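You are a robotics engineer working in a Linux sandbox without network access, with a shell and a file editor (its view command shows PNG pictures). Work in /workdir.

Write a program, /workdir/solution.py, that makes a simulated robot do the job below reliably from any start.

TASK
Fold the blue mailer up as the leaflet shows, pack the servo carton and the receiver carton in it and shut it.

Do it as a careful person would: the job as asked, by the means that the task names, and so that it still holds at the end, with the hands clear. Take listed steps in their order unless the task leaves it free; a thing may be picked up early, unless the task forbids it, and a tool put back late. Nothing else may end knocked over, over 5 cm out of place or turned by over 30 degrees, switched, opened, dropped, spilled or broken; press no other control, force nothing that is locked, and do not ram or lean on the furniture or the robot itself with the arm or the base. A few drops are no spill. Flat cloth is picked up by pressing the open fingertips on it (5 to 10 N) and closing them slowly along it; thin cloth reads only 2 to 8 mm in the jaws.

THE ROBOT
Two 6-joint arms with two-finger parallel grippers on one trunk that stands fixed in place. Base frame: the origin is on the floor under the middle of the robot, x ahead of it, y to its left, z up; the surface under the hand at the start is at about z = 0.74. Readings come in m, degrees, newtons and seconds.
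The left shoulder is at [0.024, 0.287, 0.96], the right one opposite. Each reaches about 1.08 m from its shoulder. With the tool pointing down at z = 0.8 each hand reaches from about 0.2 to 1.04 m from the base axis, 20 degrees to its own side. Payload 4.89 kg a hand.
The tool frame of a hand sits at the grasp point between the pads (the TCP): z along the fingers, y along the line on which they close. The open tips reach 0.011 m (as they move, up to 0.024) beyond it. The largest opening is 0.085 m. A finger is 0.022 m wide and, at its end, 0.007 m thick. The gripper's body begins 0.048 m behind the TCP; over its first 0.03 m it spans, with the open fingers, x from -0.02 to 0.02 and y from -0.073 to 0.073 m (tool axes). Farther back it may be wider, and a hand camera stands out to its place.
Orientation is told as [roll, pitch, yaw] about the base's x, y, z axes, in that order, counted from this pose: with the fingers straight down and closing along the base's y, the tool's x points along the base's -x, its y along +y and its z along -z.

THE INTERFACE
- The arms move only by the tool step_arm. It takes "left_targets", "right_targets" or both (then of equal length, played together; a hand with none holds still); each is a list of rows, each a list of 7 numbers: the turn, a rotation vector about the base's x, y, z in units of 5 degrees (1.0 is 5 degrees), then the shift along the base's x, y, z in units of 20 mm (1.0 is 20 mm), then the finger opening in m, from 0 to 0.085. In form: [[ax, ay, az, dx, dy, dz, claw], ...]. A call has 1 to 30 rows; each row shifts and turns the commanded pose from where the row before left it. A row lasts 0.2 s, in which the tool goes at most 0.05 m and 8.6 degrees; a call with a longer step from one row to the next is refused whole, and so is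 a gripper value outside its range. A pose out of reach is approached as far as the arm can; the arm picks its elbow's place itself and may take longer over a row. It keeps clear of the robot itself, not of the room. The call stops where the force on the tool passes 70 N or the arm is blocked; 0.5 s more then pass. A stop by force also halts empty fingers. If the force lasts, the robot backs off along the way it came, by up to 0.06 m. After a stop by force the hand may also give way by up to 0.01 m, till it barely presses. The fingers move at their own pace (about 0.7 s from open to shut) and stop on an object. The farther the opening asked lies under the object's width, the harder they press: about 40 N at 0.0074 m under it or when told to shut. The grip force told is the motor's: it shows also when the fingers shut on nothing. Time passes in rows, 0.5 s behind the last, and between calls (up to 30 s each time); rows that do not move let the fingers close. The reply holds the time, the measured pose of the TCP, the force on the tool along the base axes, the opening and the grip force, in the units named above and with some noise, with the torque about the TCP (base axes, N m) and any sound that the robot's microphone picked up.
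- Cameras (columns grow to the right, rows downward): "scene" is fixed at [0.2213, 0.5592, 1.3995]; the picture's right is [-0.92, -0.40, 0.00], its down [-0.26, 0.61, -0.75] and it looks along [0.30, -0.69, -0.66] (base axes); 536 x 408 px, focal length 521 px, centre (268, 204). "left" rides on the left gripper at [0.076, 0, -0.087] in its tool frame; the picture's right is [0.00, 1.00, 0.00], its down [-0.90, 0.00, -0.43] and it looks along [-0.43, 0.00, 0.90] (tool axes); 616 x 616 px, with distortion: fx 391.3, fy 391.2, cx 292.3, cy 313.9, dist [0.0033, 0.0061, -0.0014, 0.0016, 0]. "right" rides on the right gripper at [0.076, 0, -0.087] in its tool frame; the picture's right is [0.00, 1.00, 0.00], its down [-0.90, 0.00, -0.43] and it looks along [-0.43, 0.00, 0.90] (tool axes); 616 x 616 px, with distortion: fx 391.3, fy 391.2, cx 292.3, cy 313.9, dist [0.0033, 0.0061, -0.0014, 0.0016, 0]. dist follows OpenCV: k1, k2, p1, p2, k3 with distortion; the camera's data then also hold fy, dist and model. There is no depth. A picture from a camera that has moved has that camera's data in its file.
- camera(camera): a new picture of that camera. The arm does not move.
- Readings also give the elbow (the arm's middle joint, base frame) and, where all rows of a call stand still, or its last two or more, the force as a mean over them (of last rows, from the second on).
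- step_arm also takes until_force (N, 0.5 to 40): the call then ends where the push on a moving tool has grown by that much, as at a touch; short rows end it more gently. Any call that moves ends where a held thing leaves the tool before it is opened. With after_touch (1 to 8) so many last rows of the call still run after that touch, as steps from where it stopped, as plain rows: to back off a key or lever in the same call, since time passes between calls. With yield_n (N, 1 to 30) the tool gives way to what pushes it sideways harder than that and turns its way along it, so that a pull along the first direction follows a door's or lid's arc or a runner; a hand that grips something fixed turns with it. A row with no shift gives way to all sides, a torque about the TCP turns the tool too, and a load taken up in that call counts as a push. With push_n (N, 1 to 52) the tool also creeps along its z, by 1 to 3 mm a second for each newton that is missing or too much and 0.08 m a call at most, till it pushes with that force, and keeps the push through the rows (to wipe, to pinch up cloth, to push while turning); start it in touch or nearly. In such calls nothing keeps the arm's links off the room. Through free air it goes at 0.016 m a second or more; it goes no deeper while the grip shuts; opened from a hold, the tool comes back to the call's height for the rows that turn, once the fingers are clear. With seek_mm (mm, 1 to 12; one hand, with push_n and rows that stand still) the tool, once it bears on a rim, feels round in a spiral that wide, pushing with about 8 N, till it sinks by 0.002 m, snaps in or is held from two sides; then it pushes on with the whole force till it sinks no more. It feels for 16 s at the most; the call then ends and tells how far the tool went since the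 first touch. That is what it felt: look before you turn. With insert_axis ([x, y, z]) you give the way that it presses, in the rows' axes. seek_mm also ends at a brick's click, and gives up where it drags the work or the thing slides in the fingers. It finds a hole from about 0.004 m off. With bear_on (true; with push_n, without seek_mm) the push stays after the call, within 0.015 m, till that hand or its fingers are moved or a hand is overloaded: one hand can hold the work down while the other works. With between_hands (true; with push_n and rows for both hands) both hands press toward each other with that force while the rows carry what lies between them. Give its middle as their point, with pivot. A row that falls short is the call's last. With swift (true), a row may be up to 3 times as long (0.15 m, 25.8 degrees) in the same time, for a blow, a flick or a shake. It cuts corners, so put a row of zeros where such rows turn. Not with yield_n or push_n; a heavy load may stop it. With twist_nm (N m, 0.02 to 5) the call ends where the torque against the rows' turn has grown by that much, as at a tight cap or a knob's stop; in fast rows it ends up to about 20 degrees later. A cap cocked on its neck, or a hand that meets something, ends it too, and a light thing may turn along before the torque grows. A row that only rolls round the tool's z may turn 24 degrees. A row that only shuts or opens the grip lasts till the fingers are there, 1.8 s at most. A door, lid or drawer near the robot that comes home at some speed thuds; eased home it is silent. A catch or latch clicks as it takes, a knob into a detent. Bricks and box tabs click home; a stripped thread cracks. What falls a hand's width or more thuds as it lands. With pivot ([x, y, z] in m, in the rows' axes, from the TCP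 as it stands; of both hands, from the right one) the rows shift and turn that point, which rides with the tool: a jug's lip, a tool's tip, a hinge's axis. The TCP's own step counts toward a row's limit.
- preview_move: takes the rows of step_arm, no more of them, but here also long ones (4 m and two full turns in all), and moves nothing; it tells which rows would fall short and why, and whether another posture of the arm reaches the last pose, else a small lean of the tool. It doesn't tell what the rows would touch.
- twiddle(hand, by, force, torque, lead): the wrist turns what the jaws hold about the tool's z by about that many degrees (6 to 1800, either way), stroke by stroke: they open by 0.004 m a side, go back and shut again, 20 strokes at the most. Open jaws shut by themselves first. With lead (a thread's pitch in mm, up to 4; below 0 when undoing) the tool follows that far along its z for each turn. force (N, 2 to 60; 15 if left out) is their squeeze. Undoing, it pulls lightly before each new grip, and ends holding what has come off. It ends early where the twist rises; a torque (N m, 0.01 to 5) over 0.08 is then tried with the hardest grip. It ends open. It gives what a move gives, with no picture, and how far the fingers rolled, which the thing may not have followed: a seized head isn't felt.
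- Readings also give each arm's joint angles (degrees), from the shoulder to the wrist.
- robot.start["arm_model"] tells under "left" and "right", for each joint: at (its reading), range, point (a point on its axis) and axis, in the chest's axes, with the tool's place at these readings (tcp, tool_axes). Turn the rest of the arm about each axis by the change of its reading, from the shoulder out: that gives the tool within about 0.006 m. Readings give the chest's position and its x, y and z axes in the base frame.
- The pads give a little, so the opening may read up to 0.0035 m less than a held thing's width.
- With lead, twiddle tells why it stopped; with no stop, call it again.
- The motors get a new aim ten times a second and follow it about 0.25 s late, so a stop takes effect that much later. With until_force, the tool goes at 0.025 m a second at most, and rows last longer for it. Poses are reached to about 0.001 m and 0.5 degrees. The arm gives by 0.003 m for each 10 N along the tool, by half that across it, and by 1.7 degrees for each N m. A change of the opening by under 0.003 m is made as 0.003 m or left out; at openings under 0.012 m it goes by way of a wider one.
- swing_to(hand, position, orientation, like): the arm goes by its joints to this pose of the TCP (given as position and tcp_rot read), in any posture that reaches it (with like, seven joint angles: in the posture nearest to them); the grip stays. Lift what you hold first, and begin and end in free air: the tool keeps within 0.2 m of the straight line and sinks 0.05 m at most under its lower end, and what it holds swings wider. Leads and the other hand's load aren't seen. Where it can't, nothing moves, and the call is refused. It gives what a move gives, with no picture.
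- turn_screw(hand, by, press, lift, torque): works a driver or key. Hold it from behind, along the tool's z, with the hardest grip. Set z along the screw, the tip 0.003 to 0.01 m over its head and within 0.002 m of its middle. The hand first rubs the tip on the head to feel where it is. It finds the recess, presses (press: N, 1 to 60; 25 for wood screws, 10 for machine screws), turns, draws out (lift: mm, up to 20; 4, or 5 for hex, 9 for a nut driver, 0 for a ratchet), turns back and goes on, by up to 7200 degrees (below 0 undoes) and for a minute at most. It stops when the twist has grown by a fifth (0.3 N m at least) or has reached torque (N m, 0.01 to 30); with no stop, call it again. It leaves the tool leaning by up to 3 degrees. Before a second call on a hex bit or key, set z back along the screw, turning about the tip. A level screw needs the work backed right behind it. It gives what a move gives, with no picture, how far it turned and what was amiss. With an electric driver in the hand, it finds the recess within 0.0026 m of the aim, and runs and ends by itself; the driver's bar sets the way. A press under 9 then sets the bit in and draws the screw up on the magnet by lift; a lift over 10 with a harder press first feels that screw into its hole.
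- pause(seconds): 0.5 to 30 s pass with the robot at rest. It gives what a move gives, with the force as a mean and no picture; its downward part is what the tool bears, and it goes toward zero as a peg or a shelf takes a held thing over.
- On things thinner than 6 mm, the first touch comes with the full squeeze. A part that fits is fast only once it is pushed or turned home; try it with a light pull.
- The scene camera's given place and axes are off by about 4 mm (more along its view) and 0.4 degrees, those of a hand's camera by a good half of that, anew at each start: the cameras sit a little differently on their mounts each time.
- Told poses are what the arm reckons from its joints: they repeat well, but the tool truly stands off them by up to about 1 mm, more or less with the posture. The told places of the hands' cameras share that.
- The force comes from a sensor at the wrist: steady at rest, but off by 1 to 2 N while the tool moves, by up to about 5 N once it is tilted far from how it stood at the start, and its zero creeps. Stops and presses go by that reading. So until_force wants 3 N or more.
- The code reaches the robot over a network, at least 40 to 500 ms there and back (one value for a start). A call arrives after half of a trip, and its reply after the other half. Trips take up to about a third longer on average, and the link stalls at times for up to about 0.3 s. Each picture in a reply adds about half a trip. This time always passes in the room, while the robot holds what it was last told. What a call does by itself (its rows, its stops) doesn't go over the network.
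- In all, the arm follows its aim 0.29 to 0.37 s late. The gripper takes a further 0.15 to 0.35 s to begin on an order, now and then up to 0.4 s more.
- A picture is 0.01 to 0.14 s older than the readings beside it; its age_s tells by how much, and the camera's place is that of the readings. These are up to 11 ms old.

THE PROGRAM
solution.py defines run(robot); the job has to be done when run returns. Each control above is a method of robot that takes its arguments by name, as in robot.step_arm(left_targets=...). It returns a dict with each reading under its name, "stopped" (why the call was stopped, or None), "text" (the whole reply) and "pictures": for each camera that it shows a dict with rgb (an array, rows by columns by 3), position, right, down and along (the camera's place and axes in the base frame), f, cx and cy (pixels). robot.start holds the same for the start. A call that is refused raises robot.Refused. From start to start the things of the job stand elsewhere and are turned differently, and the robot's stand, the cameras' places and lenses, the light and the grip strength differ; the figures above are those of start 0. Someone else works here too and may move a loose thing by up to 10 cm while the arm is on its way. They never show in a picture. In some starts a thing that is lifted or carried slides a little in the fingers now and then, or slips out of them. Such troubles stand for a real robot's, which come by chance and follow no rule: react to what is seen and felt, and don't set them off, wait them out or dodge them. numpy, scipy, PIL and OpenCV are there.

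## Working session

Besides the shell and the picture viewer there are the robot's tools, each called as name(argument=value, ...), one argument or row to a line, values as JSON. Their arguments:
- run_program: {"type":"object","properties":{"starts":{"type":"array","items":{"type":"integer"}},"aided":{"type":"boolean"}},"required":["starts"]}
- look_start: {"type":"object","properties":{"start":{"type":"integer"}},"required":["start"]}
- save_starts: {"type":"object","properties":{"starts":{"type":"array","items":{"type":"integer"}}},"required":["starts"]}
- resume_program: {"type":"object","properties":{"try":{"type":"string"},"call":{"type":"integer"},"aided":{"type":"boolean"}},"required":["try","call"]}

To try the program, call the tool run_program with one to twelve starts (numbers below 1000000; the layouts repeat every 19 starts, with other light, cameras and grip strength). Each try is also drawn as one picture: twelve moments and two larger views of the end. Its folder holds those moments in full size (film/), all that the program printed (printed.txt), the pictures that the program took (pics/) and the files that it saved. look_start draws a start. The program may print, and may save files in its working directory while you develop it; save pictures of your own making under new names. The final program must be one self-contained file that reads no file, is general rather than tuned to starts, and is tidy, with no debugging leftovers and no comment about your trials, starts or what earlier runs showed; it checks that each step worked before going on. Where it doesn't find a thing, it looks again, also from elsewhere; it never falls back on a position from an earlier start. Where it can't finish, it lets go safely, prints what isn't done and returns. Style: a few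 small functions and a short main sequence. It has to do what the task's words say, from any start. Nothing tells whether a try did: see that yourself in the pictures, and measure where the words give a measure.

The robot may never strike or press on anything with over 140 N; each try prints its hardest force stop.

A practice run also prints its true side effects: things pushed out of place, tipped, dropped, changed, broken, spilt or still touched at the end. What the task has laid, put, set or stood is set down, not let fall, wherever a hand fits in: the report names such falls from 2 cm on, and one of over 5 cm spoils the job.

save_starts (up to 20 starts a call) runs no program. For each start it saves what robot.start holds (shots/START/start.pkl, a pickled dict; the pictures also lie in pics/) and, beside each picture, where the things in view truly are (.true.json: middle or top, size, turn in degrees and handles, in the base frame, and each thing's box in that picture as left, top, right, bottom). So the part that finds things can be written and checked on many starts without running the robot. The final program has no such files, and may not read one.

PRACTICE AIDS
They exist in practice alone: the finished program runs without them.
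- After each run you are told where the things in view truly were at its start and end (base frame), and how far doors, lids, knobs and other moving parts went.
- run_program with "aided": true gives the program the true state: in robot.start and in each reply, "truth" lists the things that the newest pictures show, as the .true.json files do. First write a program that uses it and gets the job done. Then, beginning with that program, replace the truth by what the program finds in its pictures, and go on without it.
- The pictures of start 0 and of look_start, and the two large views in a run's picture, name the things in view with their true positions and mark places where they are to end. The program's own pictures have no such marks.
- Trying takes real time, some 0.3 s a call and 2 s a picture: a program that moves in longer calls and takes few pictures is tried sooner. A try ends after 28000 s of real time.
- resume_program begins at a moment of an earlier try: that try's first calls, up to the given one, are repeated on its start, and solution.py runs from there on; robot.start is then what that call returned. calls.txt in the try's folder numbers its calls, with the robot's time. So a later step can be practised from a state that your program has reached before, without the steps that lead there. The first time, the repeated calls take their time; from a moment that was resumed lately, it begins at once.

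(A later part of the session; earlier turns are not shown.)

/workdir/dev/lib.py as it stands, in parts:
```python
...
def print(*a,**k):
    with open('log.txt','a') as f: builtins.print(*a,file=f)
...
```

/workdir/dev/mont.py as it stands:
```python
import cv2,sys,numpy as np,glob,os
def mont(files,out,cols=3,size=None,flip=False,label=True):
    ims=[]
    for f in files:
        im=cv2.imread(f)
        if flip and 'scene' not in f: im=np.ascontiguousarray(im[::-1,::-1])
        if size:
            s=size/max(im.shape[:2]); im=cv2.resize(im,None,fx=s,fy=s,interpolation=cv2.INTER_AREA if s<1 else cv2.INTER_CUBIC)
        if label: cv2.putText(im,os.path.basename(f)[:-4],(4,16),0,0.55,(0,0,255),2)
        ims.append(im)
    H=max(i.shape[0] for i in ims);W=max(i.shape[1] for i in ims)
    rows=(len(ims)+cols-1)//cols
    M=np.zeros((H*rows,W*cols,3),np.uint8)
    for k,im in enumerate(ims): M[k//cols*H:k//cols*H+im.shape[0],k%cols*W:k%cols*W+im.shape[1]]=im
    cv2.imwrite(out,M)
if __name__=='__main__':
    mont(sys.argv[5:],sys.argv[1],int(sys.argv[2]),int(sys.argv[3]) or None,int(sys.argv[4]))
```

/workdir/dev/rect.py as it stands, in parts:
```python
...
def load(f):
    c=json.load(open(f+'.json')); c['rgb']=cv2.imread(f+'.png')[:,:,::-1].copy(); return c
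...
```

View /workdir/dev/m.png

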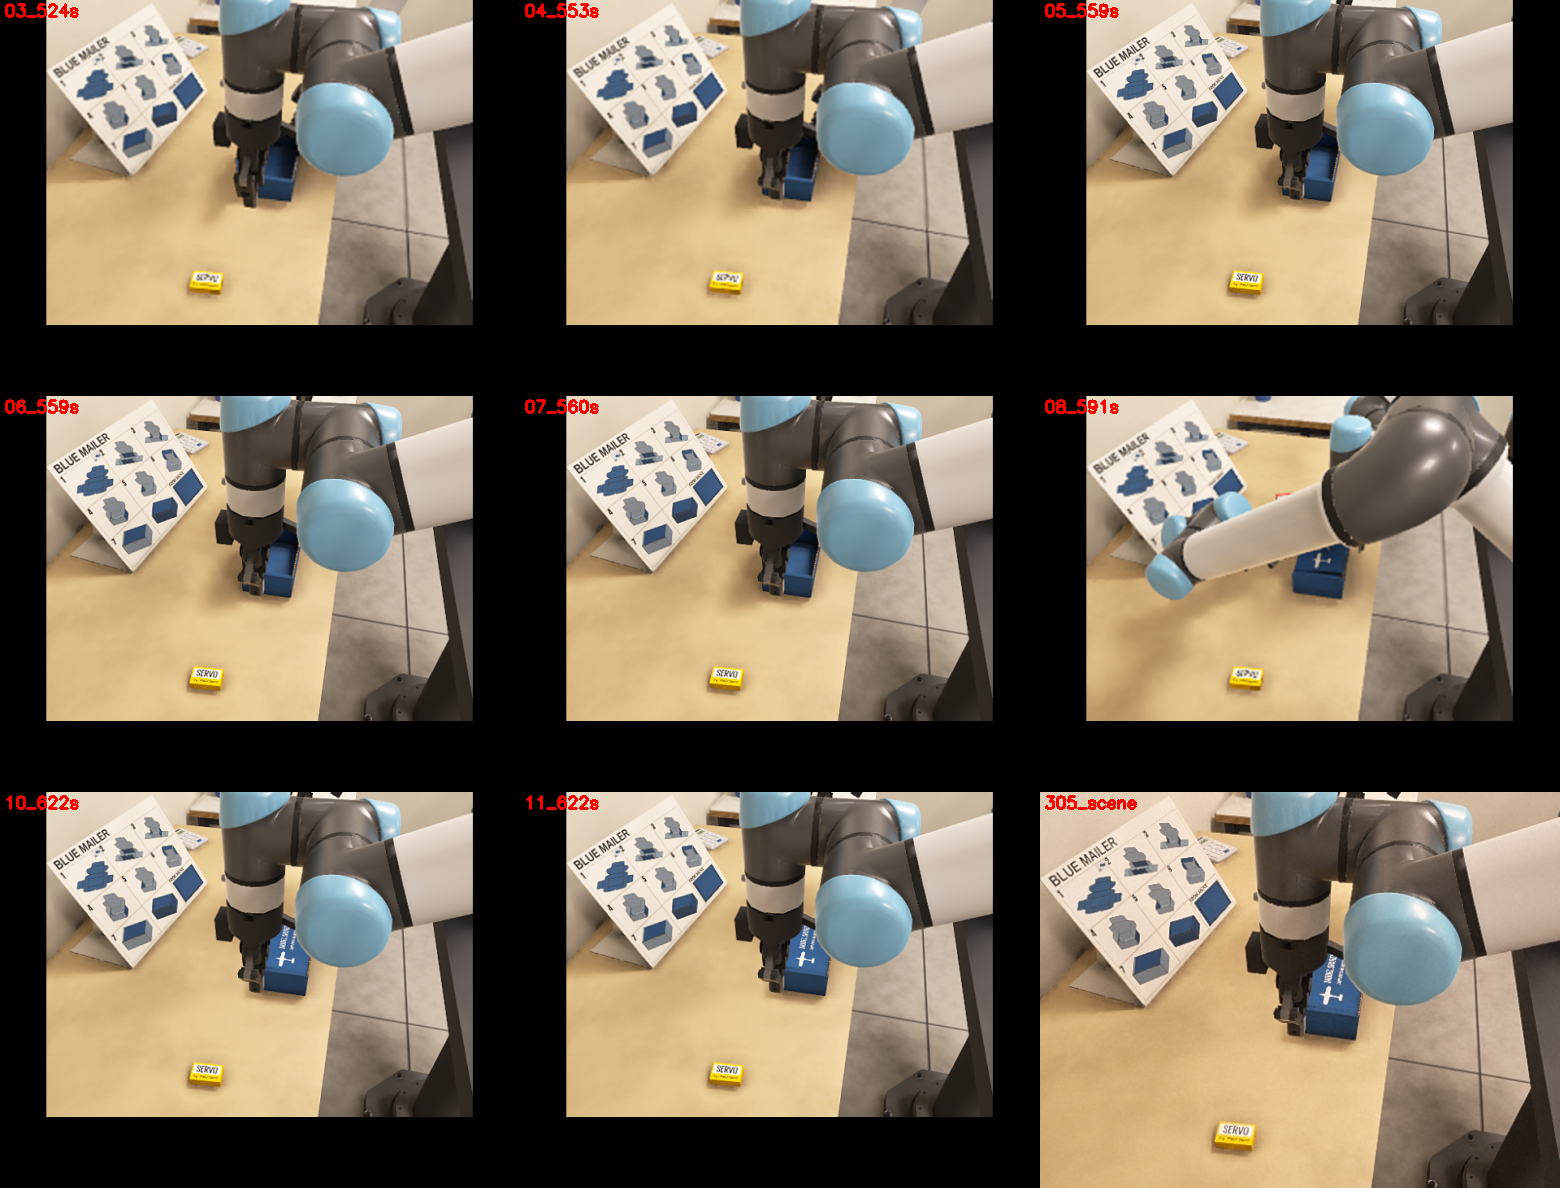

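```bash
cd /workdir; ls shots; ls shots/1 shots/1/pics; python - <<'E'
import json,glob,pickle
for n in range(19):
    T={}
    for f in glob.glob(f'shots/{n}/**/*.true.json',recursive=True):
        t=json.load(open(f)); t=t['things'] if isinstance(t,dict) else t
        for x in t: T[x['name']]=x
    s=pickle.load(open(f'shots/{n}/start.pkl','rb'))
    g=lambda k:(' '.join(f'{v:.3f}' for v in T[k]['centre'])+' y%.0f'%T[k]['yaw']) if k in T else '-'
    sz=lambda k:[round(v*1000) for v in T[k]['size']] if k in T else ''
    print(n,g('blue mailer'),'|',g('servo carton'),sz('servo carton'),'|',g('receiver carton'),sz('receiver carton'),'|',g('leaflet'),'|',[round(v,2) for v in s['left_position']+s['right_position']],[k for k in T if not any(w in k for w in('mailer','carton','leaflet'))])
E
python dev/mont.py dev/m.png 7 220 0 $(for i in $(seq 0 18); do ls shots/$i/pics/*right.png; done) shots/1/pics/*left.png shots/3/pics/*left.png
```

```text
0
1
10
11
12
13
14
15
16
17
18
2
3
4
5
6
7
8
9
shots/1:
pics
start.pkl

shots/1/pics:
000_left.json
000_left.png
000_left.true.json
000_right.json
000_right.png
000_right.true.json
000_scene.json
000_scene.png
000_scene.true.json
0 0.491 -0.070 0.741 y157 | 0.455 0.192 0.749 y-44 [58, 36, 18] | 0.545 -0.372 0.748 y70 [52, 34, 17] | - | [0.54, 0.15, 1.07, 0.52, -0.38, 0.98] []
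1 0.580 -0.047 0.741 y-93 | 0.626 0.366 0.749 y-173 [58, 36, 18] | 0.716 -0.247 0.748 y23 [52, 34, 17] | - | [0.59, 0.27, 1.06, 0.6, -0.24, 1.04] []
2 0.606 -0.011 0.741 y-94 | 0.788 0.265 0.749 y-146 [58, 36, 18] | 0.533 -0.283 0.748 y89 [52, 34, 17] | - | [0.57, 0.25, 1.06, 0.62, -0.23, 1.06] []
3 0.494 0.077 0.741 y134 | 0.555 0.320 0.749 y166 [58, 36, 18] | 0.386 -0.308 0.748 y-56 [52, 34, 17] | 0.885 -0.039 0.873 y-98 | [0.66, 0.29, 0.99, 0.64, -0.24, 1.03] []
4 0.400 -0.068 0.741 y-67 | 0.429 0.238 0.749 y56 [58, 36, 18] | 0.375 -0.463 0.748 y-168 [52, 34, 17] | 0.855 -0.048 0.873 y-87 | [0.63, 0.08, 1.02, 0.6, -0.37, 1.02] []
5 0.545 0.032 0.741 y-60 | 0.527 0.381 0.749 y146 [58, 36, 18] | 0.594 -0.250 0.748 y25 [52, 34, 17] | - | [0.67, 0.37, 1.02, 0.57, -0.2, 1.07] []
6 0.429 0.050 0.741 y-94 | 0.518 0.378 0.749 y-176 [58, 36, 18] | 0.582 -0.183 0.748 y18 [52, 34, 17] | - | [0.52, 0.31, 1.01, 0.61, -0.13, 0.97] []
7 0.592 0.040 0.741 y-85 | 0.600 0.495 0.749 y-66 [58, 36, 18] | 0.551 -0.264 0.748 y126 [52, 34, 17] | - | [0.58, 0.31, 1.07, 0.66, -0.15, 0.98] []
8 0.493 -0.086 0.741 y-86 | 0.538 0.315 0.749 y-128 [58, 36, 18] | 0.676 -0.319 0.748 y12 [52, 34, 17] | - | [0.52, 0.21, 1.06, 0.6, -0.4, 1.06] []
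9 0.613 0.124 0.741 y-49 | 0.524 0.417 0.749 y2 [58, 36, 18] | 0.776 -0.216 0.748 y6 [52, 34, 17] | - | [0.63, 0.38, 1.06, 0.55, -0.09, 1.07] []
10 0.589 -0.012 0.741 y-63 | 0.634 0.248 0.749 y-27 [58, 36, 18] | 0.526 -0.328 0.748 y-69 [52, 34, 17] | - | [0.53, 0.18, 1.04, 0.68, -0.26, 1.06] []
11 0.501 0.037 0.741 y-55 | 0.466 0.360 0.749 y-110 [58, 36, 18] | 0.730 -0.174 0.748 y-84 [52, 34, 17] | - | [0.55, 0.35, 1.05, 0.62, -0.21, 0.97] []
12 0.438 -0.043 0.741 y-65 | 0.627 0.241 0.749 y-18 [58, 36, 18] | 0.425 -0.390 0.748 y-144 [52, 34, 17] | 0.886 -0.031 0.873 y-94 | [0.62, 0.14, 1.08, 0.54, -0.38, 0.98] []
13 0.513 -0.116 0.741 y122 | 0.643 0.345 0.749 y121 [58, 36, 18] | 0.641 -0.372 0.748 y153 [52, 34, 17] | 0.855 0.118 0.873 y-75 | [0.55, 0.1, 1.03, 0.6, -0.32, 1.04] []
14 0.574 -0.104 0.741 y-73 | 0.574 0.344 0.749 y89 [58, 36, 18] | 0.770 -0.361 0.748 y-108 [52, 34, 17] | - | [0.52, 0.2, 1.01, 0.55, -0.36, 0.99] []
15 0.599 0.086 0.741 y-99 | 0.520 0.400 0.749 y-22 [58, 36, 18] | 0.682 -0.234 0.748 y157 [52, 34, 17] | - | [0.59, 0.39, 1.04, 0.67, -0.14, 1.01] []
16 0.615 -0.090 0.741 y32 | 0.682 0.242 0.749 y25 [58, 36, 18] | 0.558 -0.404 0.748 y47 [52, 34, 17] | - | [0.54, 0.14, 1.0, 0.6, -0.3, 0.98] []
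17 0.542 0.005 0.741 y-51 | 0.460 0.267 0.749 y-76 [58, 36, 18] | 0.516 -0.231 0.748 y35 [52, 34, 17] | - | [0.53, 0.18, 1.01, 0.65, -0.21, 1.07] []
18 0.430 0.074 0.741 y-62 | 0.451 0.346 0.749 y-46 [58, 36, 18] | 0.467 -0.240 0.748 y-92 [52, 34, 17] | - | [0.51, 0.37, 1.08, 0.6, -0.19, 0.98] []
```

View /workdir/dev/m.png

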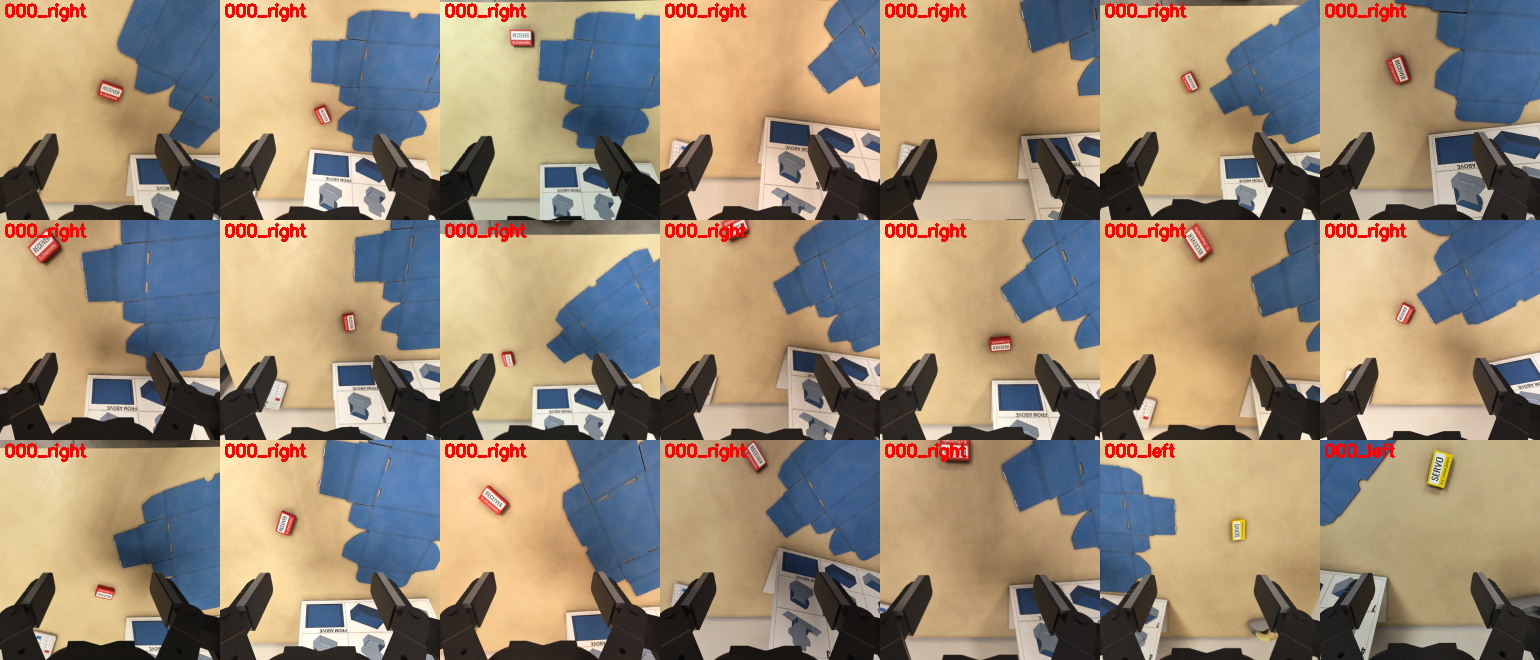

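```bash
cd /workdir; ls; cat dev/lib.py; cat solution.py; cat dev/last.sh
```

```text
dev
pics
runs
shots
solution.py
start0
import numpy as np, time, pickle, os
from scipy.spatial.transform import Rotation as Rot
import builtins
def print(*a,**k):
    with open('log.txt','a') as f: builtins.print(*a,file=f)
np.set_printoptions(suppress=True)
R0=np.diag([-1.,1,-1])
A=lambda *a: np.array(a,float)
def unit(v): v=np.asarray(v,float); return v/np.linalg.norm(v)
def rot(rpy): return Rot.from_euler('xyz',rpy,degrees=True).as_matrix()@R0
def rv(axis,deg): return Rot.from_rotvec(unit(axis)*deg,degrees=True).as_matrix()
def ori(z,x):
    z=unit(z); x=unit(np.asarray(x,float)-z*np.dot(x,z)); return np.stack([x,np.cross(z,x),z],1)
def tiplen(o):
    # reach of the tips beyond the TCP at opening o
    y=0.037-(0.085-o)/2
    return 0.011+np.sqrt(0.0575**2-y*y)-0.044
SHORT={'front wall':'F','back wall':'B','lid':'lid','tuck flap':'tuck'}
for s in ('left','right'):
    for k,v in {'front ear':'fe','back ear':'be','outer wall':'out','wall top':'top','inner wall':'in','lid wing':'wing'}.items(): SHORT[s+' '+k]=s[0].upper()+v
fm=lambda v:'('+','.join(f'{x:.1f}' for x in v)+')'
class Bot:
    show=('left','right'); hide=()
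    def __init__(s,robot):
        s.robot=robot; s.r=robot.start; s.cmd={}; s.claw={}; s.T={}; s.n=0
        for h in ('left','right'): s.sync(h); s.claw[h]=min(0.085,s.r[h+'_opening'])
        s.o=A(0,0,0); s.M=np.eye(3); s.note(s.r); s.verbose=True
    def sync(s,h): s.cmd[h]=s.meas(h)
    def meas(s,h): return np.array(s.r[h+'_position']),rot(s.r[h+'_tcp_rot'])
    def note(s,r):
        s.r={**s.r,**r}; s.fresh=set()
        t=r.get('truth') or []
        if isinstance(t,dict): t=t['things']
        for x in t: s.T[x['name']]=x; s.fresh.add(x['name'])
    def frame(s):
        m=s.T['blue mailer']; s.o=A(*m['centre'][:2],0.74); s.M=rv((0,0,1),m['yaw'])
    def W(s,p): return s.o+s.M@np.asarray(p,float)/1000
    def L(s,p): return s.M.T@(np.asarray(p)-s.o)*1000
    def tip(s,h):
        p,R=s.meas(h); return s.L(p+R[:,2]*tiplen(s.r[h+'_opening']))
    def F(s,h): return s.M.T@np.array(s.r[h+'_ft_force'])
    def angles(s):
        m=s.T['blue mailer']
        return ' '.join(f"{v}={s.T['blue mailer '+k]['now']:.0f}" for k,v in SHORT.items() if v not in s.hide and 'blue mailer '+k in s.fresh and abs(s.T['blue mailer '+k]['now'])>1.4)+' |M%.0f,%.0f,%.0f y%.0f t%.0f'%(*s.L(m['centre']),m['yaw'],m['tilt'])
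    def log(s,tag=''):
        print(f"#{s.n} t={s.r['time_s']} {tag}",' '.join(f"{h[0]}:{fm(s.tip(h))} F{fm(s.F(h))} o{s.r[h+'_opening']*1000:.0f}" for h in s.show),s.angles(),'STOP' if s.r['stopped'] else '',flush=True)
    def cam(s,c):
        r=s.robot.camera(camera=c); s.n+=1; s.note(r); return r['pictures'][c]
    def pause(s,t):
        s.note(s.robot.pause(seconds=t)); s.n+=1
    def pose(s,p,R,o=0.0,at=None):
        R=s.M@R; return (s.W(p)-R[:,2]*tiplen(o if at is None else at),R,o)
    def cur(s,h):
        p,R=s.cmd[h]; return s.L(p+R[:,2]*tiplen(s.claw[h])),s.M.T@R
    def move(s,left=None,right=None,v=0.03,w=7,tag='',**kw):
        paths={h:(p if isinstance(p,list) else [p]) for h,p in (('left',left),('right',right)) if p is not None}
        N=max(map(len,paths.values())); rows={h:[] for h in paths}; cur={h:s.cmd[h] for h in paths}; trail={h:[] for h in paths}
        for i in range(N):
            seg={}
            for h,P in paths.items():
                p,R,o=P[min(i,len(P)-1)]
                seg[h]=(p-cur[h][0],Rot.from_matrix(R@cur[h][1].T).as_rotvec(degrees=True),o); cur[h]=(p,R)
            n=max(1,int(np.ceil(max(max(np.linalg.norm(d)/v,np.linalg.norm(a)/w) for d,a,o in seg.values()))))
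            for h,(d,a,o) in seg.items(): rows[h]+=[[*(a/5/n),*(d/0.02/n),float(o)]]*n
        n=len(next(iter(rows.values())))
        for i in range(0,n,30):
            r=s.robot.step_arm(**{h+'_targets':[[float(x) for x in q] for q in R[i:i+30]] for h,R in rows.items()},**kw); s.n+=1; s.note(r)
            extra=[l for l in r['text'].split('\n') if not any(l.startswith(k) for k in ('time_s','left_','right_','chest')) and 'joints allow' not in l]
            extra=[e[:230] for e in extra if 'changed by as much' not in e and 'stops so far' not in e and 'hardest press' not in e]
            if extra: print('   >>',extra)
            short='out of reach' in r['text']
            if r['stopped'] or short: break
        for h in paths:
            s.claw[h]=rows[h][-1][6]
            if r['stopped'] or short or 'push_n' in kw or 'yield_n' in kw: s.sync(h)
            else: s.cmd[h]=cur[h]
        if s.verbose: s.log(tag)
        return r
import sys; sys.path.insert(0,'/workdir/dev')
from steps import *
def run(robot):
    b=Bot(robot); b.verbose=False; b.hide=[s+k for s in 'LR' for k in ('fe','be','out','top','in')]; b.show=('right','left'); see(b,'start')
    b.cam('left'); b.cam('right')
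    backstop(b,'left'); b.log('stop'); shut(b,'right'); by(b,'left',A(-30,30,20)); away(b,'left'); away(b,'right'); see(b,'end')
#!/bin/bash
ls -d /workdir/runs/* | tail -${1:-1} | head -1
```

```bash
cd /workdir; cat dev/steps.py
```

```text
from lib import *
X,Y,Z=np.eye(3)
sind=lambda a:np.sin(np.radians(a)); cosd=lambda a:np.cos(np.radians(a))
SIDE={'left':-1,'right':1}
OTHER={'left':'right','right':'left'}
def lean(d,deg,cam=-Y):
    "tool leaning toward direction d by deg"
    return ori(-Z*cosd(deg)-unit(d)*sind(deg),cam)
UP=lean(X,0)
def span(a,b,step=6): return np.linspace(a,b,int(np.ceil(abs(b-a)/step))+1)
def go(b,h,pts,R=None,o=None,**kw):
    o=b.claw[h] if o is None else o
    if R is None: R=b.cur(h)[1]
    if not isinstance(pts,list): pts=[pts]
    return b.move(**{h:[b.pose(p,R,o) for p in pts]},**kw)
def path(b,h,poses,**kw): return b.move(**{h:poses},**kw)
def by(b,h,d,**kw): return go(b,h,[b.cur(h)[0]+d]*2,**kw)
def jaws(b,h,o): p,R=b.cmd[h]; return b.move(**{h:[(p,R,o)]*2})
def away(b,h,z=150):
    p,R=b.cur(h); path(b,h,[b.pose(A(p[0],p[1],max(p[2],z)),R,b.claw[h]),b.pose(A(SIDE[h]*300,-20,max(z,220)),UP,b.claw[h])],v=0.04)
def press(b,h,d,N,f0,k=4.0,most=6,tol=None):
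    for i in range(10):
        e=N+(b.F(h)-f0)@d
        if abs(e)<(tol or max(0.7,0.1*N)): return True
        by(b,h,d*np.clip(e/k,-most,most))
def hold(b,h,p,deg=45,N=35,cam=-Y):
    R=lean(SIDE[h]*X,deg,cam); p=A(*p,0)
    go(b,h,[p+A(0,0,110),p+A(0,0,14),p+A(0,0,14)],R,0); f0=b.F(h)
    go(b,h,[p+A(0,0,-3)]*2,v=0.005); press(b,h,-Z,N,f0,k=2.6,most=10)
def pry(b,h,hinge,out,L,upto,cam,N,shrink=0,step=100):
    o=0.085; R=lean(out,3,cam); c=A(*hinge,0)+out*(L+4-42.5)
    go(b,h,[c+Z*30,c+Z*8,c+Z*8],R,o); f0=b.F(h)
    go(b,h,[c+Z*1.2]*2,v=0.004); press(b,h,-Z,2.5,f0,k=5,most=1,tol=1.3)
    by(b,h,-out*4,v=0.003); press(b,h,-out,N,f0,k=3.0,most=3); p=b.cur(h)[0]
    def at(a):
        r=L-shrink*min(1,a/25)**2
        return p+out*(r*cosd(a)-L)+Z*r*sind(a)
    s=span(0,upto,step)
    for a0,a in zip(s,s[1:]):
        go(b,h,[at(q) for q in span(a0,a,2)[1:]]+[at(a)],v=0.01); b.log('pry%d'%a)
        if (b.F(h)-f0)@out<1: return False
    return True
def reach(R,n,depth=6):
    "how far the shut fingers reach from their tip's middle along n"
    return max(n@R@A(x,y*w,-z) for x in (-11,11) for y in (-1,1) for w,z in ((6.5,0),(12.5,6),(12.5,depth)))
def grip(b,a,r,x=25,o=0.0):
    d=A(0,-cosd(a),sind(a)); return b.pose(A(x,-56.5,1.5)+r*d,ori(-d,X),o,at=0)
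def see(b,tag):
    b.cam('scene'); b.frame(); b.log(tag)

def front_handle(b):
    h='right'; away(b,h); hold(b,'left',(-10,0)); see(b,'held')
    go(b,h,A(35,-80,120),lean(-Y,3,X))
    pry(b,h,(35,-56.5),-Y,62.5,25,X,13); by(b,h,-Y*15,v=0.005)
    pry(b,h,(35,-56.5),-Y,62.5,60,X,10)
    go(b,h,A(35,-30,58),lean(X,0,X)); by(b,h,-Z*26,v=0.008); b.frame()
    path(b,h,[grip(b,90,33,35)]*4,v=0.008); away(b,'left'); see(b,'grasped')
def carry(b,goal,yaw):
    h='right'; p,R=b.cmd[h]; Q=rv(Z,yaw-b.T['blue mailer']['yaw'])
    path(b,h,[(A(*goal,0.74)+Q@(p-b.o),Q@R,0)],v=0.015); b.frame()
    path(b,h,[grip(b,a,33,35) for a in span(90,60)]); jaws(b,h,0.05); by(b,h,Z*60); see(b,'carried')

def hold_base(b,h): hold(b,h,(SIDE[h]*20,-12),30,cam=SIDE[h]*X)
def meet(b,h,c,out,R,o,N):
    go(b,h,[c+Z*30,c+Z*8,c+Z*8],R,o); f0=b.F(h)
    go(b,h,[c+Z*1.2]*2,v=0.004); press(b,h,-Z,2.5,f0,k=5,most=1,tol=1.3)
    by(b,h,-out*4,v=0.003); press(b,h,-out,N,f0,k=3.0,most=3)
    return b.cur(h)[0],f0
def arc(p,out,L,a,shrink,drop=0):
    r=L-shrink*min(1,a/25)**2
    return p+out*(r*cosd(a)-L)+Z*(r*sind(a)-drop*min(1,a/60))
def follow(b,h,f,angles,tag,**kw):
    for a0,a1 in zip(angles,angles[1:]):
        go(b,h,[f(a) for a in span(a0,a1,2.5)[1:]]+[f(a1)],v=0.012,**kw); b.log(tag+'%d'%a1)
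def back_wall(b):
    h='right'; hold(b,'left',(-140,-20)); see(b,'held')
    R=lean(Y,3,X); go(b,h,A(10,250,150),R,0.085)
    p,f0=meet(b,h,A(10,286+4-42.5,0),Y,R,0.085,6)
    follow(b,h,lambda a:arc(p,Y,229.5,a,12),(0,8,16,25),'pry'); b.pause(2)
    by(b,h,Y*15,v=0.005); go(b,h,A(10,300,130),UP,0); b.log('let go')
    go(b,h,A(10,302,60))
    p,f0=meet(b,h,A(10,286+4+11,0),Y,UP,0,5); b.log('met')
    f=lambda a:arc(p,Y,229.5,a,12,20)
    follow(b,h,f,(0,12,25,45,70,105),'swing')
    for r,a in ((130,138),(95,150)):
        go(b,h,A(10,56.5+r*cosd(a)+11,1.5+r*sind(a)+2),v=0.012); b.log('down')
    b.pause(6); go(b,h,[f(a) for a in span(105,70)],v=0.02); by(b,h,Z*70); see(b,'back wall')
def front_wall(b):
    h='right'
    def f(a):
        d=A(0,-cosd(a),sind(a)); n=A(0,sind(a),cosd(a))
        c=A(-25,-56.5,1.5)-1.5*n+(62.5*d-Z*14 if a<90 else 48.5*d)
        return c-Y*11
    go(b,h,[A(0,-60,290),A(-25,-130,130),f(40)],UP,0)
    follow(b,h,f,(40,120,145),"front"); b.pause(6); go(b,h,[f(a) for a in span(145,60)],v=0.012); by(b,h,Z*80); see(b,'front wall')
def ear(b,h,sy,over=155):
    s=SIDE[h]
    def f(a):
        d=A(s*cosd(a),-sy*sind(a),0); n=A(-s*sind(a),-sy*cosd(a),0)
        tilt=np.interp(a,(0,155),(10,-20 if sy>0 else 0))*sy
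        R=ori(-(s*X*sind(50)+Z*cosd(50)+Y*np.tan(np.radians(tilt))),-Y)
        c=A(s*95,sy*56.5,np.interp(a,(90,155),(20,14)))+34*d
        return b.pose(c-n*(1.5+reach(R,n)),R,0)
    p,R,o=f(-25); path(b,h,[(p+A(0,0,0.1)+b.M@X*s*0.08,R,0),(p+b.M@X*s*0.04,R,0),(p,R,0)])
    for a0,a1 in ((-25,45),(45,100),(100,over)): path(b,h,[f(a) for a in span(a0,a1,8)]+[f(a1)],v=0.012); b.log('ear%d'%a1)
    b.pause(6); path(b,h,[f(a) for a in span(over,65,8)],v=0.012); by(b,h,s*X*50+Z*60); b.log('ear done')
def ears(b,h):
    o=OTHER[h]; away(b,o); away(b,h); hold_base(b,o); see(b,'held')
    ear(b,h,1); ear(b,h,-1); see(b,'ears')
def press_at(b,h,p,R,N=35):
    p=A(*p,0); go(b,h,[p+A(0,0,110),p+A(0,0,14),p+A(0,0,14)],R,0); f0=b.F(h)
    go(b,h,[p+A(0,0,-3)]*2,v=0.005); press(b,h,-Z,N,f0,k=2.6,most=10)
def carry(b,goal,yaw):
    h='right'; p,R=b.cmd[h]; Q=rv(Z,yaw-b.T['blue mailer']['yaw'])
    path(b,h,[(A(*goal,0.74)+Q@(p-b.o),Q@R,0)],v=0.015); b.frame()
def tip_up(b):
    h='right'; press_at(b,'left',(-55,95),lean(A(-0.8,0.6,0),45,A(0.8,-0.6,0))); see(b,'held')
    def f(a,lean_):
        c=A(35,56.5-113*cosd(a),1.5+113*sind(a)); d=A(0,sind(lean_),cosd(lean_))
        return b.pose(c+33*d,ori(-d,X),0)
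    g=lambda a:f(a,max(0,a-60))
    for a0,a1 in ((0,30),(30,60),(60,88)): path(b,h,[g(a) for a in span(a0,a1,4)]+[g(a1)],v=0.012); b.log('tip%d'%a1)
    b.pause(5); path(b,h,[g(a) for a in span(88,50,4)],v=0.012)
    by(b,'left',A(-20,15,25)); go(b,'left',A(-300,120,150)); away(b,'left'); b.log('off')
    path(b,h,[g(a) for a in span(50,0,4)],v=0.012); see(b,'down')
    p,R=b.cmd[h]; path(b,h,[(p+A(0.07,0,0),R,0)],v=0.015); b.frame()
    path(b,h,[grip(b,a,33,35) for a in span(90,60)]); jaws(b,h,0.05); by(b,h,Z*60); see(b,'free')
def back_wall(b):
    h='right'; hold(b,'left',(-140,-20)); see(b,'held')
    def f(a):
        d=A(0,cosd(a),sind(a)); inset=np.interp(a,(40,90,165),(32,23,18)); L=228
        return A(10,56.5,1.5)+(L*d-Z*inset if a<90 else (L-inset)*d)+Y*11+1.5*A(0,sind(a),-cosd(a))
    go(b,h,[A(150,-50,290),A(150,260,240),f(40)+A(0,15,50),f(40)],UP,0)
    follow(b,h,f,(40,65,90,120,140,153),'back'); b.pause(6); b.log()
    go(b,h,[f(a) for a in span(153,72,4)],v=0.02); by(b,h,Z*70); see(b,'back wall')
def side_pry(b,h,N=7,shrink=8,upto=(0,8,16,25,35)):
    out=SIDE[h]*X; R=lean(out,3,-Y); c=out*(228+4-42.5)
    go(b,h,c+Z*120,R,0.085)
    p,f0=meet(b,h,c,out,R,0.085,N); b.log('met')
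    follow(b,h,lambda a:arc(p,out,129.8,a,shrink),upto,'pry'); b.pause(2)
    by(b,h,out*25,v=0.008); by(b,h,Z*40); b.log('let go')
def away(b,h,z=150):
    p,R=b.cur(h); e=b.pose(A(SIDE[h]*300,-20,max(z,220)),UP,b.claw[h])
    path(b,h,[b.pose(A(p[0],p[1],max(p[2],z)),R,b.claw[h]),e,e,e],v=0.04); b.sync(h)
def roll(b,h):
    s=SIDE[h]; y=-6
    def back(x,z,o=60):
        "back of the inner finger at x, its tip at z"
        return b.pose(A(s*(x+12.5+o/2),y,z),UP,o/1000)
    def pad(x,z,o): return b.pose(A(s*(x+o/2),y,z),UP,o/1000)
    def up(a):
        r=np.interp(a,(7,30),(129,121))
        return back(98.2+r*cosd(a)+1.5*sind(a),max(3,1.5+r*sind(a)-np.interp(a,(7,30,60),(14,15,20))))
    path(b,h,[back(245,30),back(240,3),back(232,3)]); b.log('low')
    for a0,a1 in ((7,20),(20,35),(35,60),(60,90)):
        path(b,h,[up(a) for a in span(a0,a1,4)]+[up(a1)],v=0.012); b.log('up%d'%a1)
    for P in ([back(85,100)],[back(70,96)],[pad(70,87,60),pad(60,76,60)],[pad(56,66,60)],[pad(56,50,54)],[pad(62,34,44)],[pad(72,22,30)],[pad(82,18,19)],[pad(91,18,8)]):
        path(b,h,P+[P[-1]],v=0.008); b.log('over')
    b.pause(1); b.log('pinched')
    path(b,h,[pad(80,18,30)]*3); by(b,h,Z*80); see(b,'rolled')
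def back_wall(b,over=156):
    h='right'; hold(b,'left',(-140,-20)); see(b,'held')
    def at(a,r,drop=0): return A(-15,56.5+11,1.5-drop)+r*A(0,cosd(a),sind(a))+1.5*A(0,sind(a),-cosd(a))
    def f(a):
        inset=np.interp(a,(40,90,165),(32,23,18))
        return at(a,228,inset) if a<90 else at(a,228-inset)
    go(b,h,[A(150,-50,290),A(150,260,240),f(40)+A(0,15,50),f(40)],UP,0)
    follow(b,h,f,(40,135),'back')
    go(b,h,at(135,50),v=0.015); b.log('slid')
    follow(b,h,lambda a:at(a,50),(135,over),'press'); b.pause(6); b.log()
    go(b,h,[at(a,50) for a in span(over,135)]+[f(a) for a in span(135,78,4)],v=0.015); by(b,h,Z*70); see(b,'back wall')
def front_wall(b,over=156):
    h='right'
    def f(a):
        d=A(0,-cosd(a),sind(a)); n=A(0,sind(a),cosd(a))
        c=A(-25,-56.5,1.5)-1.5*n+(62.5*d-Z*14 if a<90 else 50*d)
        return c-Y*11
    go(b,h,[A(0,-60,290),A(-25,-130,130),f(40)],UP,0)
    follow(b,h,f,(40,over),"front"); b.pause(6); b.log(); go(b,h,[f(a) for a in span(over,75)],v=0.012); by(b,h,Z*80); see(b,'front wall')
def ear(b,h,sy,over=155):
    s=SIDE[h]
    def f(a,z):
        d=A(s*cosd(a),-sy*sind(a),0); n=A(-s*sind(a),-sy*cosd(a),0)
        tilt=np.interp(a,(0,155),(10,-20 if sy>0 else 0))*sy
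        R=ori(-(s*X*sind(50)+Z*cosd(50)+Y*np.tan(np.radians(tilt))),-Y)
        c=A(s*95,sy*56.5,z)+34*d
        return b.pose(c-n*(1.5+reach(R,n)),R,0)
    g=lambda a:f(a,np.interp(a,(70,155),(26,18)))
    p,R,o=g(-40); path(b,h,[(p+A(0,0,0.1)+b.M@X*s*0.08,R,0),(p+b.M@X*s*0.04,R,0),(p,R,0)])
    for a0,a1 in ((-40,90),(90,over)): path(b,h,[g(a) for a in span(a0,a1,8)]+[g(a1)],v=0.012); b.log('ear%d'%a1)
    b.pause(6)
    for a0,a1 in ((over,120),(120,65)): path(b,h,[f(a,np.interp(a,(100,155),(14,18))) for a in span(a0,a1,8)],v=0.012); b.log('back%d'%a1)
    by(b,h,s*X*50+Z*60); b.log('ear done')
def hold_base(b,h): hold(b,h,(SIDE[h]*30,-7),20,cam=SIDE[h]*X)
def ear(b,h,sy,over=155):
    s=SIDE[h]
    def f(a,z):
        d=A(s*cosd(a),-sy*sind(a),0); n=A(-s*sind(a),-sy*cosd(a),0)
        tilt=np.interp(a,(0,155),(10,-20 if sy>0 else 0))*sy
        R=ori(-(s*X*sind(50)+Z*cosd(50)+Y*np.tan(np.radians(tilt))),-Y)
        c=A(s*95,sy*56.5,z)+34*d
        return b.pose(c-n*(1.5+reach(R,n)),R,0)
    g=lambda a:f(a,np.interp(a,(70,155),(26,18)))
    p,R,o=g(-55); path(b,h,[(p+A(0,0,0.1)+b.M@X*s*0.08,R,0),(p+b.M@X*s*0.04,R,0),(p,R,0)])
    path(b,h,[g(a) for a in span(-55,over,8)],v=0.012)
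    b.pause(5); b.log('ear')
    path(b,h,[f(a,np.interp(a,(100,155),(14,18))) for a in span(over,65,8)],v=0.012)
    by(b,h,s*X*50+Z*60); b.log('ear done')
def side_pry(b,h,N=7,shrink=8,upto=(0,35)):
    out=SIDE[h]*X; R=lean(out,3,-Y); c=out*(228+4-42.5)
    go(b,h,c+Z*120,R,0.085)
    p,f0=meet(b,h,c,out,R,0.085,N)
    follow(b,h,lambda a:arc(p,out,129.8,a,shrink),upto,'pry'); b.pause(2)
    by(b,h,out*25,v=0.008); by(b,h,Z*40); b.log('let go')
def roll(b,h):
    s=SIDE[h]; y=-3
    def back(x,z,o=60): return b.pose(A(s*(x+12.5+o/2),y,z),UP,o/1000)
    def pad(x,z,o): return b.pose(A(s*(x+o/2),y,z),UP,o/1000)
    def up(a):
        r=np.interp(a,(7,30),(129,121))
        return back(98.2+r*cosd(a)+1.5*sind(a),max(3,1.5+r*sind(a)-np.interp(a,(7,30,60),(14,15,20))))
    path(b,h,[back(245,30),back(240,3),back(232,3)])
    path(b,h,[up(a) for a in span(7,90,4)]+[back(85,100),back(70,96),pad(70,87,60),pad(60,76,60)],v=0.012); b.log('up')
    for P in ([pad(56,66,60),pad(56,50,54)],[pad(62,34,44)],[pad(72,22,30)],[pad(82,18,19)],[pad(91,18,8)]):
        path(b,h,P+[P[-1]],v=0.008); b.log('over')
    jaws(b,h,0); b.log('pinched'); by(b,h,-Z*6,v=0.004); b.log('down')
    jaws(b,h,0.03); b.pause(1); b.log('open')
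def roll(b,h):
    s=SIDE[h]; y=-3
    def back(x,z,o=60): return b.pose(A(s*(x+12.5+o/2),y,z),UP,o/1000)
    def pad(x,z,o): return b.pose(A(s*(x+o/2),y,z),UP,o/1000)
    def up(a):
        r=np.interp(a,(7,30),(129,121))
        return back(98.2+r*cosd(a)+1.5*sind(a),max(3,1.5+r*sind(a)-np.interp(a,(7,30,60),(14,15,20))))
    path(b,h,[back(245,30),back(240,3),back(232,3)])
    path(b,h,[up(a) for a in span(7,90,4)]+[back(85,100),back(70,96),pad(70,87,60),pad(60,76,60)],v=0.012); b.log('up')
    for P in ([pad(56,66,60),pad(56,50,54),pad(62,34,44)],[pad(72,24,30)],[pad(82,22,19)],[pad(91,22,8)]):
        path(b,h,P+[P[-1]],v=0.008); b.log('over')
    jaws(b,h,0); b.log('pinched')
    for i in range(4):
        r=by(b,h,-Z*4,v=0.004); b.log('down')
        if 'click' in r['text']: break
    jaws(b,h,0.03); b.pause(1); b.log('open')
def side(b,h):
    o=OTHER[h]; away(b,o); away(b,h); hold_base(b,o); see(b,'held'); side_pry(b,h); roll(b,h)
def side_pry(b,h):
    out=SIDE[h]*X; R=lean(out,3,-Y); c=out*(228+4-42.5)
    go(b,h,c+Z*120,R,0.085)
    for N,shrink,upto in ((7,8,(0,25)),(5,12,(0,20,36))):
        p,f0=meet(b,h,c,out,R,0.085,N); b.log('met')
        follow(b,h,lambda a:arc(p,out,129.8,a,shrink),upto,'pry'); b.pause(2)
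        go(b,h,[arc(p,out,129.8,a,shrink)+out*(upto[-1]-a)*0.6 for a in span(upto[-1],12)],v=0.012); b.log('let go')
def hold_wall(b,h):
    R=lean(-Y,30,-Y); p=A(SIDE[h]*95,-15,42)
    path(b,h,[b.pose(p-R[:,2]*d,R,0.04,at=0) for d in (110,0,0)]); jaws(b,h,0); by(b,h,-Z*2)
def let_wall(b,h):
    jaws(b,h,0.04); R=b.cur(h)[1]; by(b,h,-R[:,2]*100); away(b,h)
def tuck(b,h,turn=100):
    s=SIDE[h]
    def f(a,o=0.0,back=0):
        phi=np.interp(a,(0,60),(0,10)); H=A(0,56.5+109.8*sind(phi),64.3+109.8*cosd(phi)); Q=rv(X,a)
        R=lean(s*X,45,s*X)
        return b.pose(H+Q@(A(s*50,0,22)-R[:,2]*back),Q@R,o,at=0)
    path(b,h,[f(0,0.06,90),f(0,0.06),f(0,0.06)]); jaws(b,h,0); b.log('grasped')
    for a0,a1 in ((0,50),(50,turn)): path(b,h,[f(a) for a in span(a0,a1)]); b.log('tuck%d'%a1)
    b.pause(5); path(b,h,[f(a) for a in span(turn,62)]); jaws(b,h,0.04); path(b,h,[f(62,0.04,90)]); b.log('tuck done')
def wing(b,h,over=170):
    s=SIDE[h]
    def f(a,z=120):
        d=A(s*cosd(a),-sind(a),0); n=A(-s*sind(a),-cosd(a),0)
        tilt=np.interp(a,(0,170),(10,-25))
        R=ori(-(s*X*sind(65)+Z*cosd(65)+Y*np.tan(np.radians(tilt))),-Y)
        return b.pose(A(s*87,56.5,z)+42*d-n*(1.5+reach(R,n)),R,0)
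    p,R,o=f(-25); path(b,h,[(p+b.M@A(s*0.1,-0.04,0.08),R,0),(p+b.M@X*s*0.05,R,0),(p,R,0)])
    for a0,a1 in ((-25,45),(45,90),(90,135),(135,over)): path(b,h,[f(a) for a in span(a0,a1,8)]+[f(a1)],v=0.012); b.log('wing%d'%a1)
    b.pause(5); b.log(); path(b,h,[f(a) for a in span(over,70,8)],v=0.012); by(b,h,s*X*70); b.log('wing done')
def backstop(b,h):
    s=SIDE[h]; R=lean(A(s,1,0),55,A(-s,-1,0)); p=A(0,58+reach(R,-Y)+0.5,30)
    path(b,h,[b.pose(q,R,0) for q in (A(s*200,0,230),A(s*160,130,130),p+A(s*20,30,10),p,p)])
def shut(b,h):
    def ridge(phi): return A(0,56.5-109.8*sind(phi),64.3+109.8*cosd(phi))
    def front(p,tilt,o=60):
        R=lean(-Y,tilt,SIDE[h]*X); return b.pose(p+A(0,cosd(tilt),sind(tilt))*o/2,R,o/1000)
    def rear(p,tilt,o): return front(p-A(0,cosd(tilt),sind(tilt))*o,tilt,o)
    def on_tuck(phi,tau,tilt,r=42):
        a=phi+tau; n=A(0,cosd(a),sind(a))
        return front(ridge(phi)+r*A(0,-sind(a),cosd(a))+n*(1.5+7*max(0,sind(90+tilt-a))),tilt)
    p,R,o=on_tuck(0,40,0,36); path(b,h,[(p+A(-0.05,0,0.08),R,o),(p+A(0,0,0.03),R,o),(p,R,o)])
    K=[(0,40,0,36),(0,55,0,36),(5,75,0,38),(10,92,0,41),(25,98,8,42),(40,104,15,42),(52,109,20,42),(58,111,20,42)]
    for k0,k1 in zip(K,K[1:]):
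        path(b,h,[on_tuck(*(A(*k0)+(A(*k1)-A(*k0))*t)) for t in (0.25,0.5,0.75,1,1)],v=0.012); b.log(str(k1))
    for P in (front(A(0,-47,76),14),front(A(0,-49,71),8),rear(A(0,5,75),3,85),rear(A(0,-20,70),0,85),rear(A(0,-30,66),0,85),rear(A(0,-30,63),0,85)):
        path(b,h,[P,P],v=0.008); b.log('down')
    b.pause(5); b.log(); by(b,h,Z*40,v=0.005); b.log('off'); b.pause(10); b.log()
```

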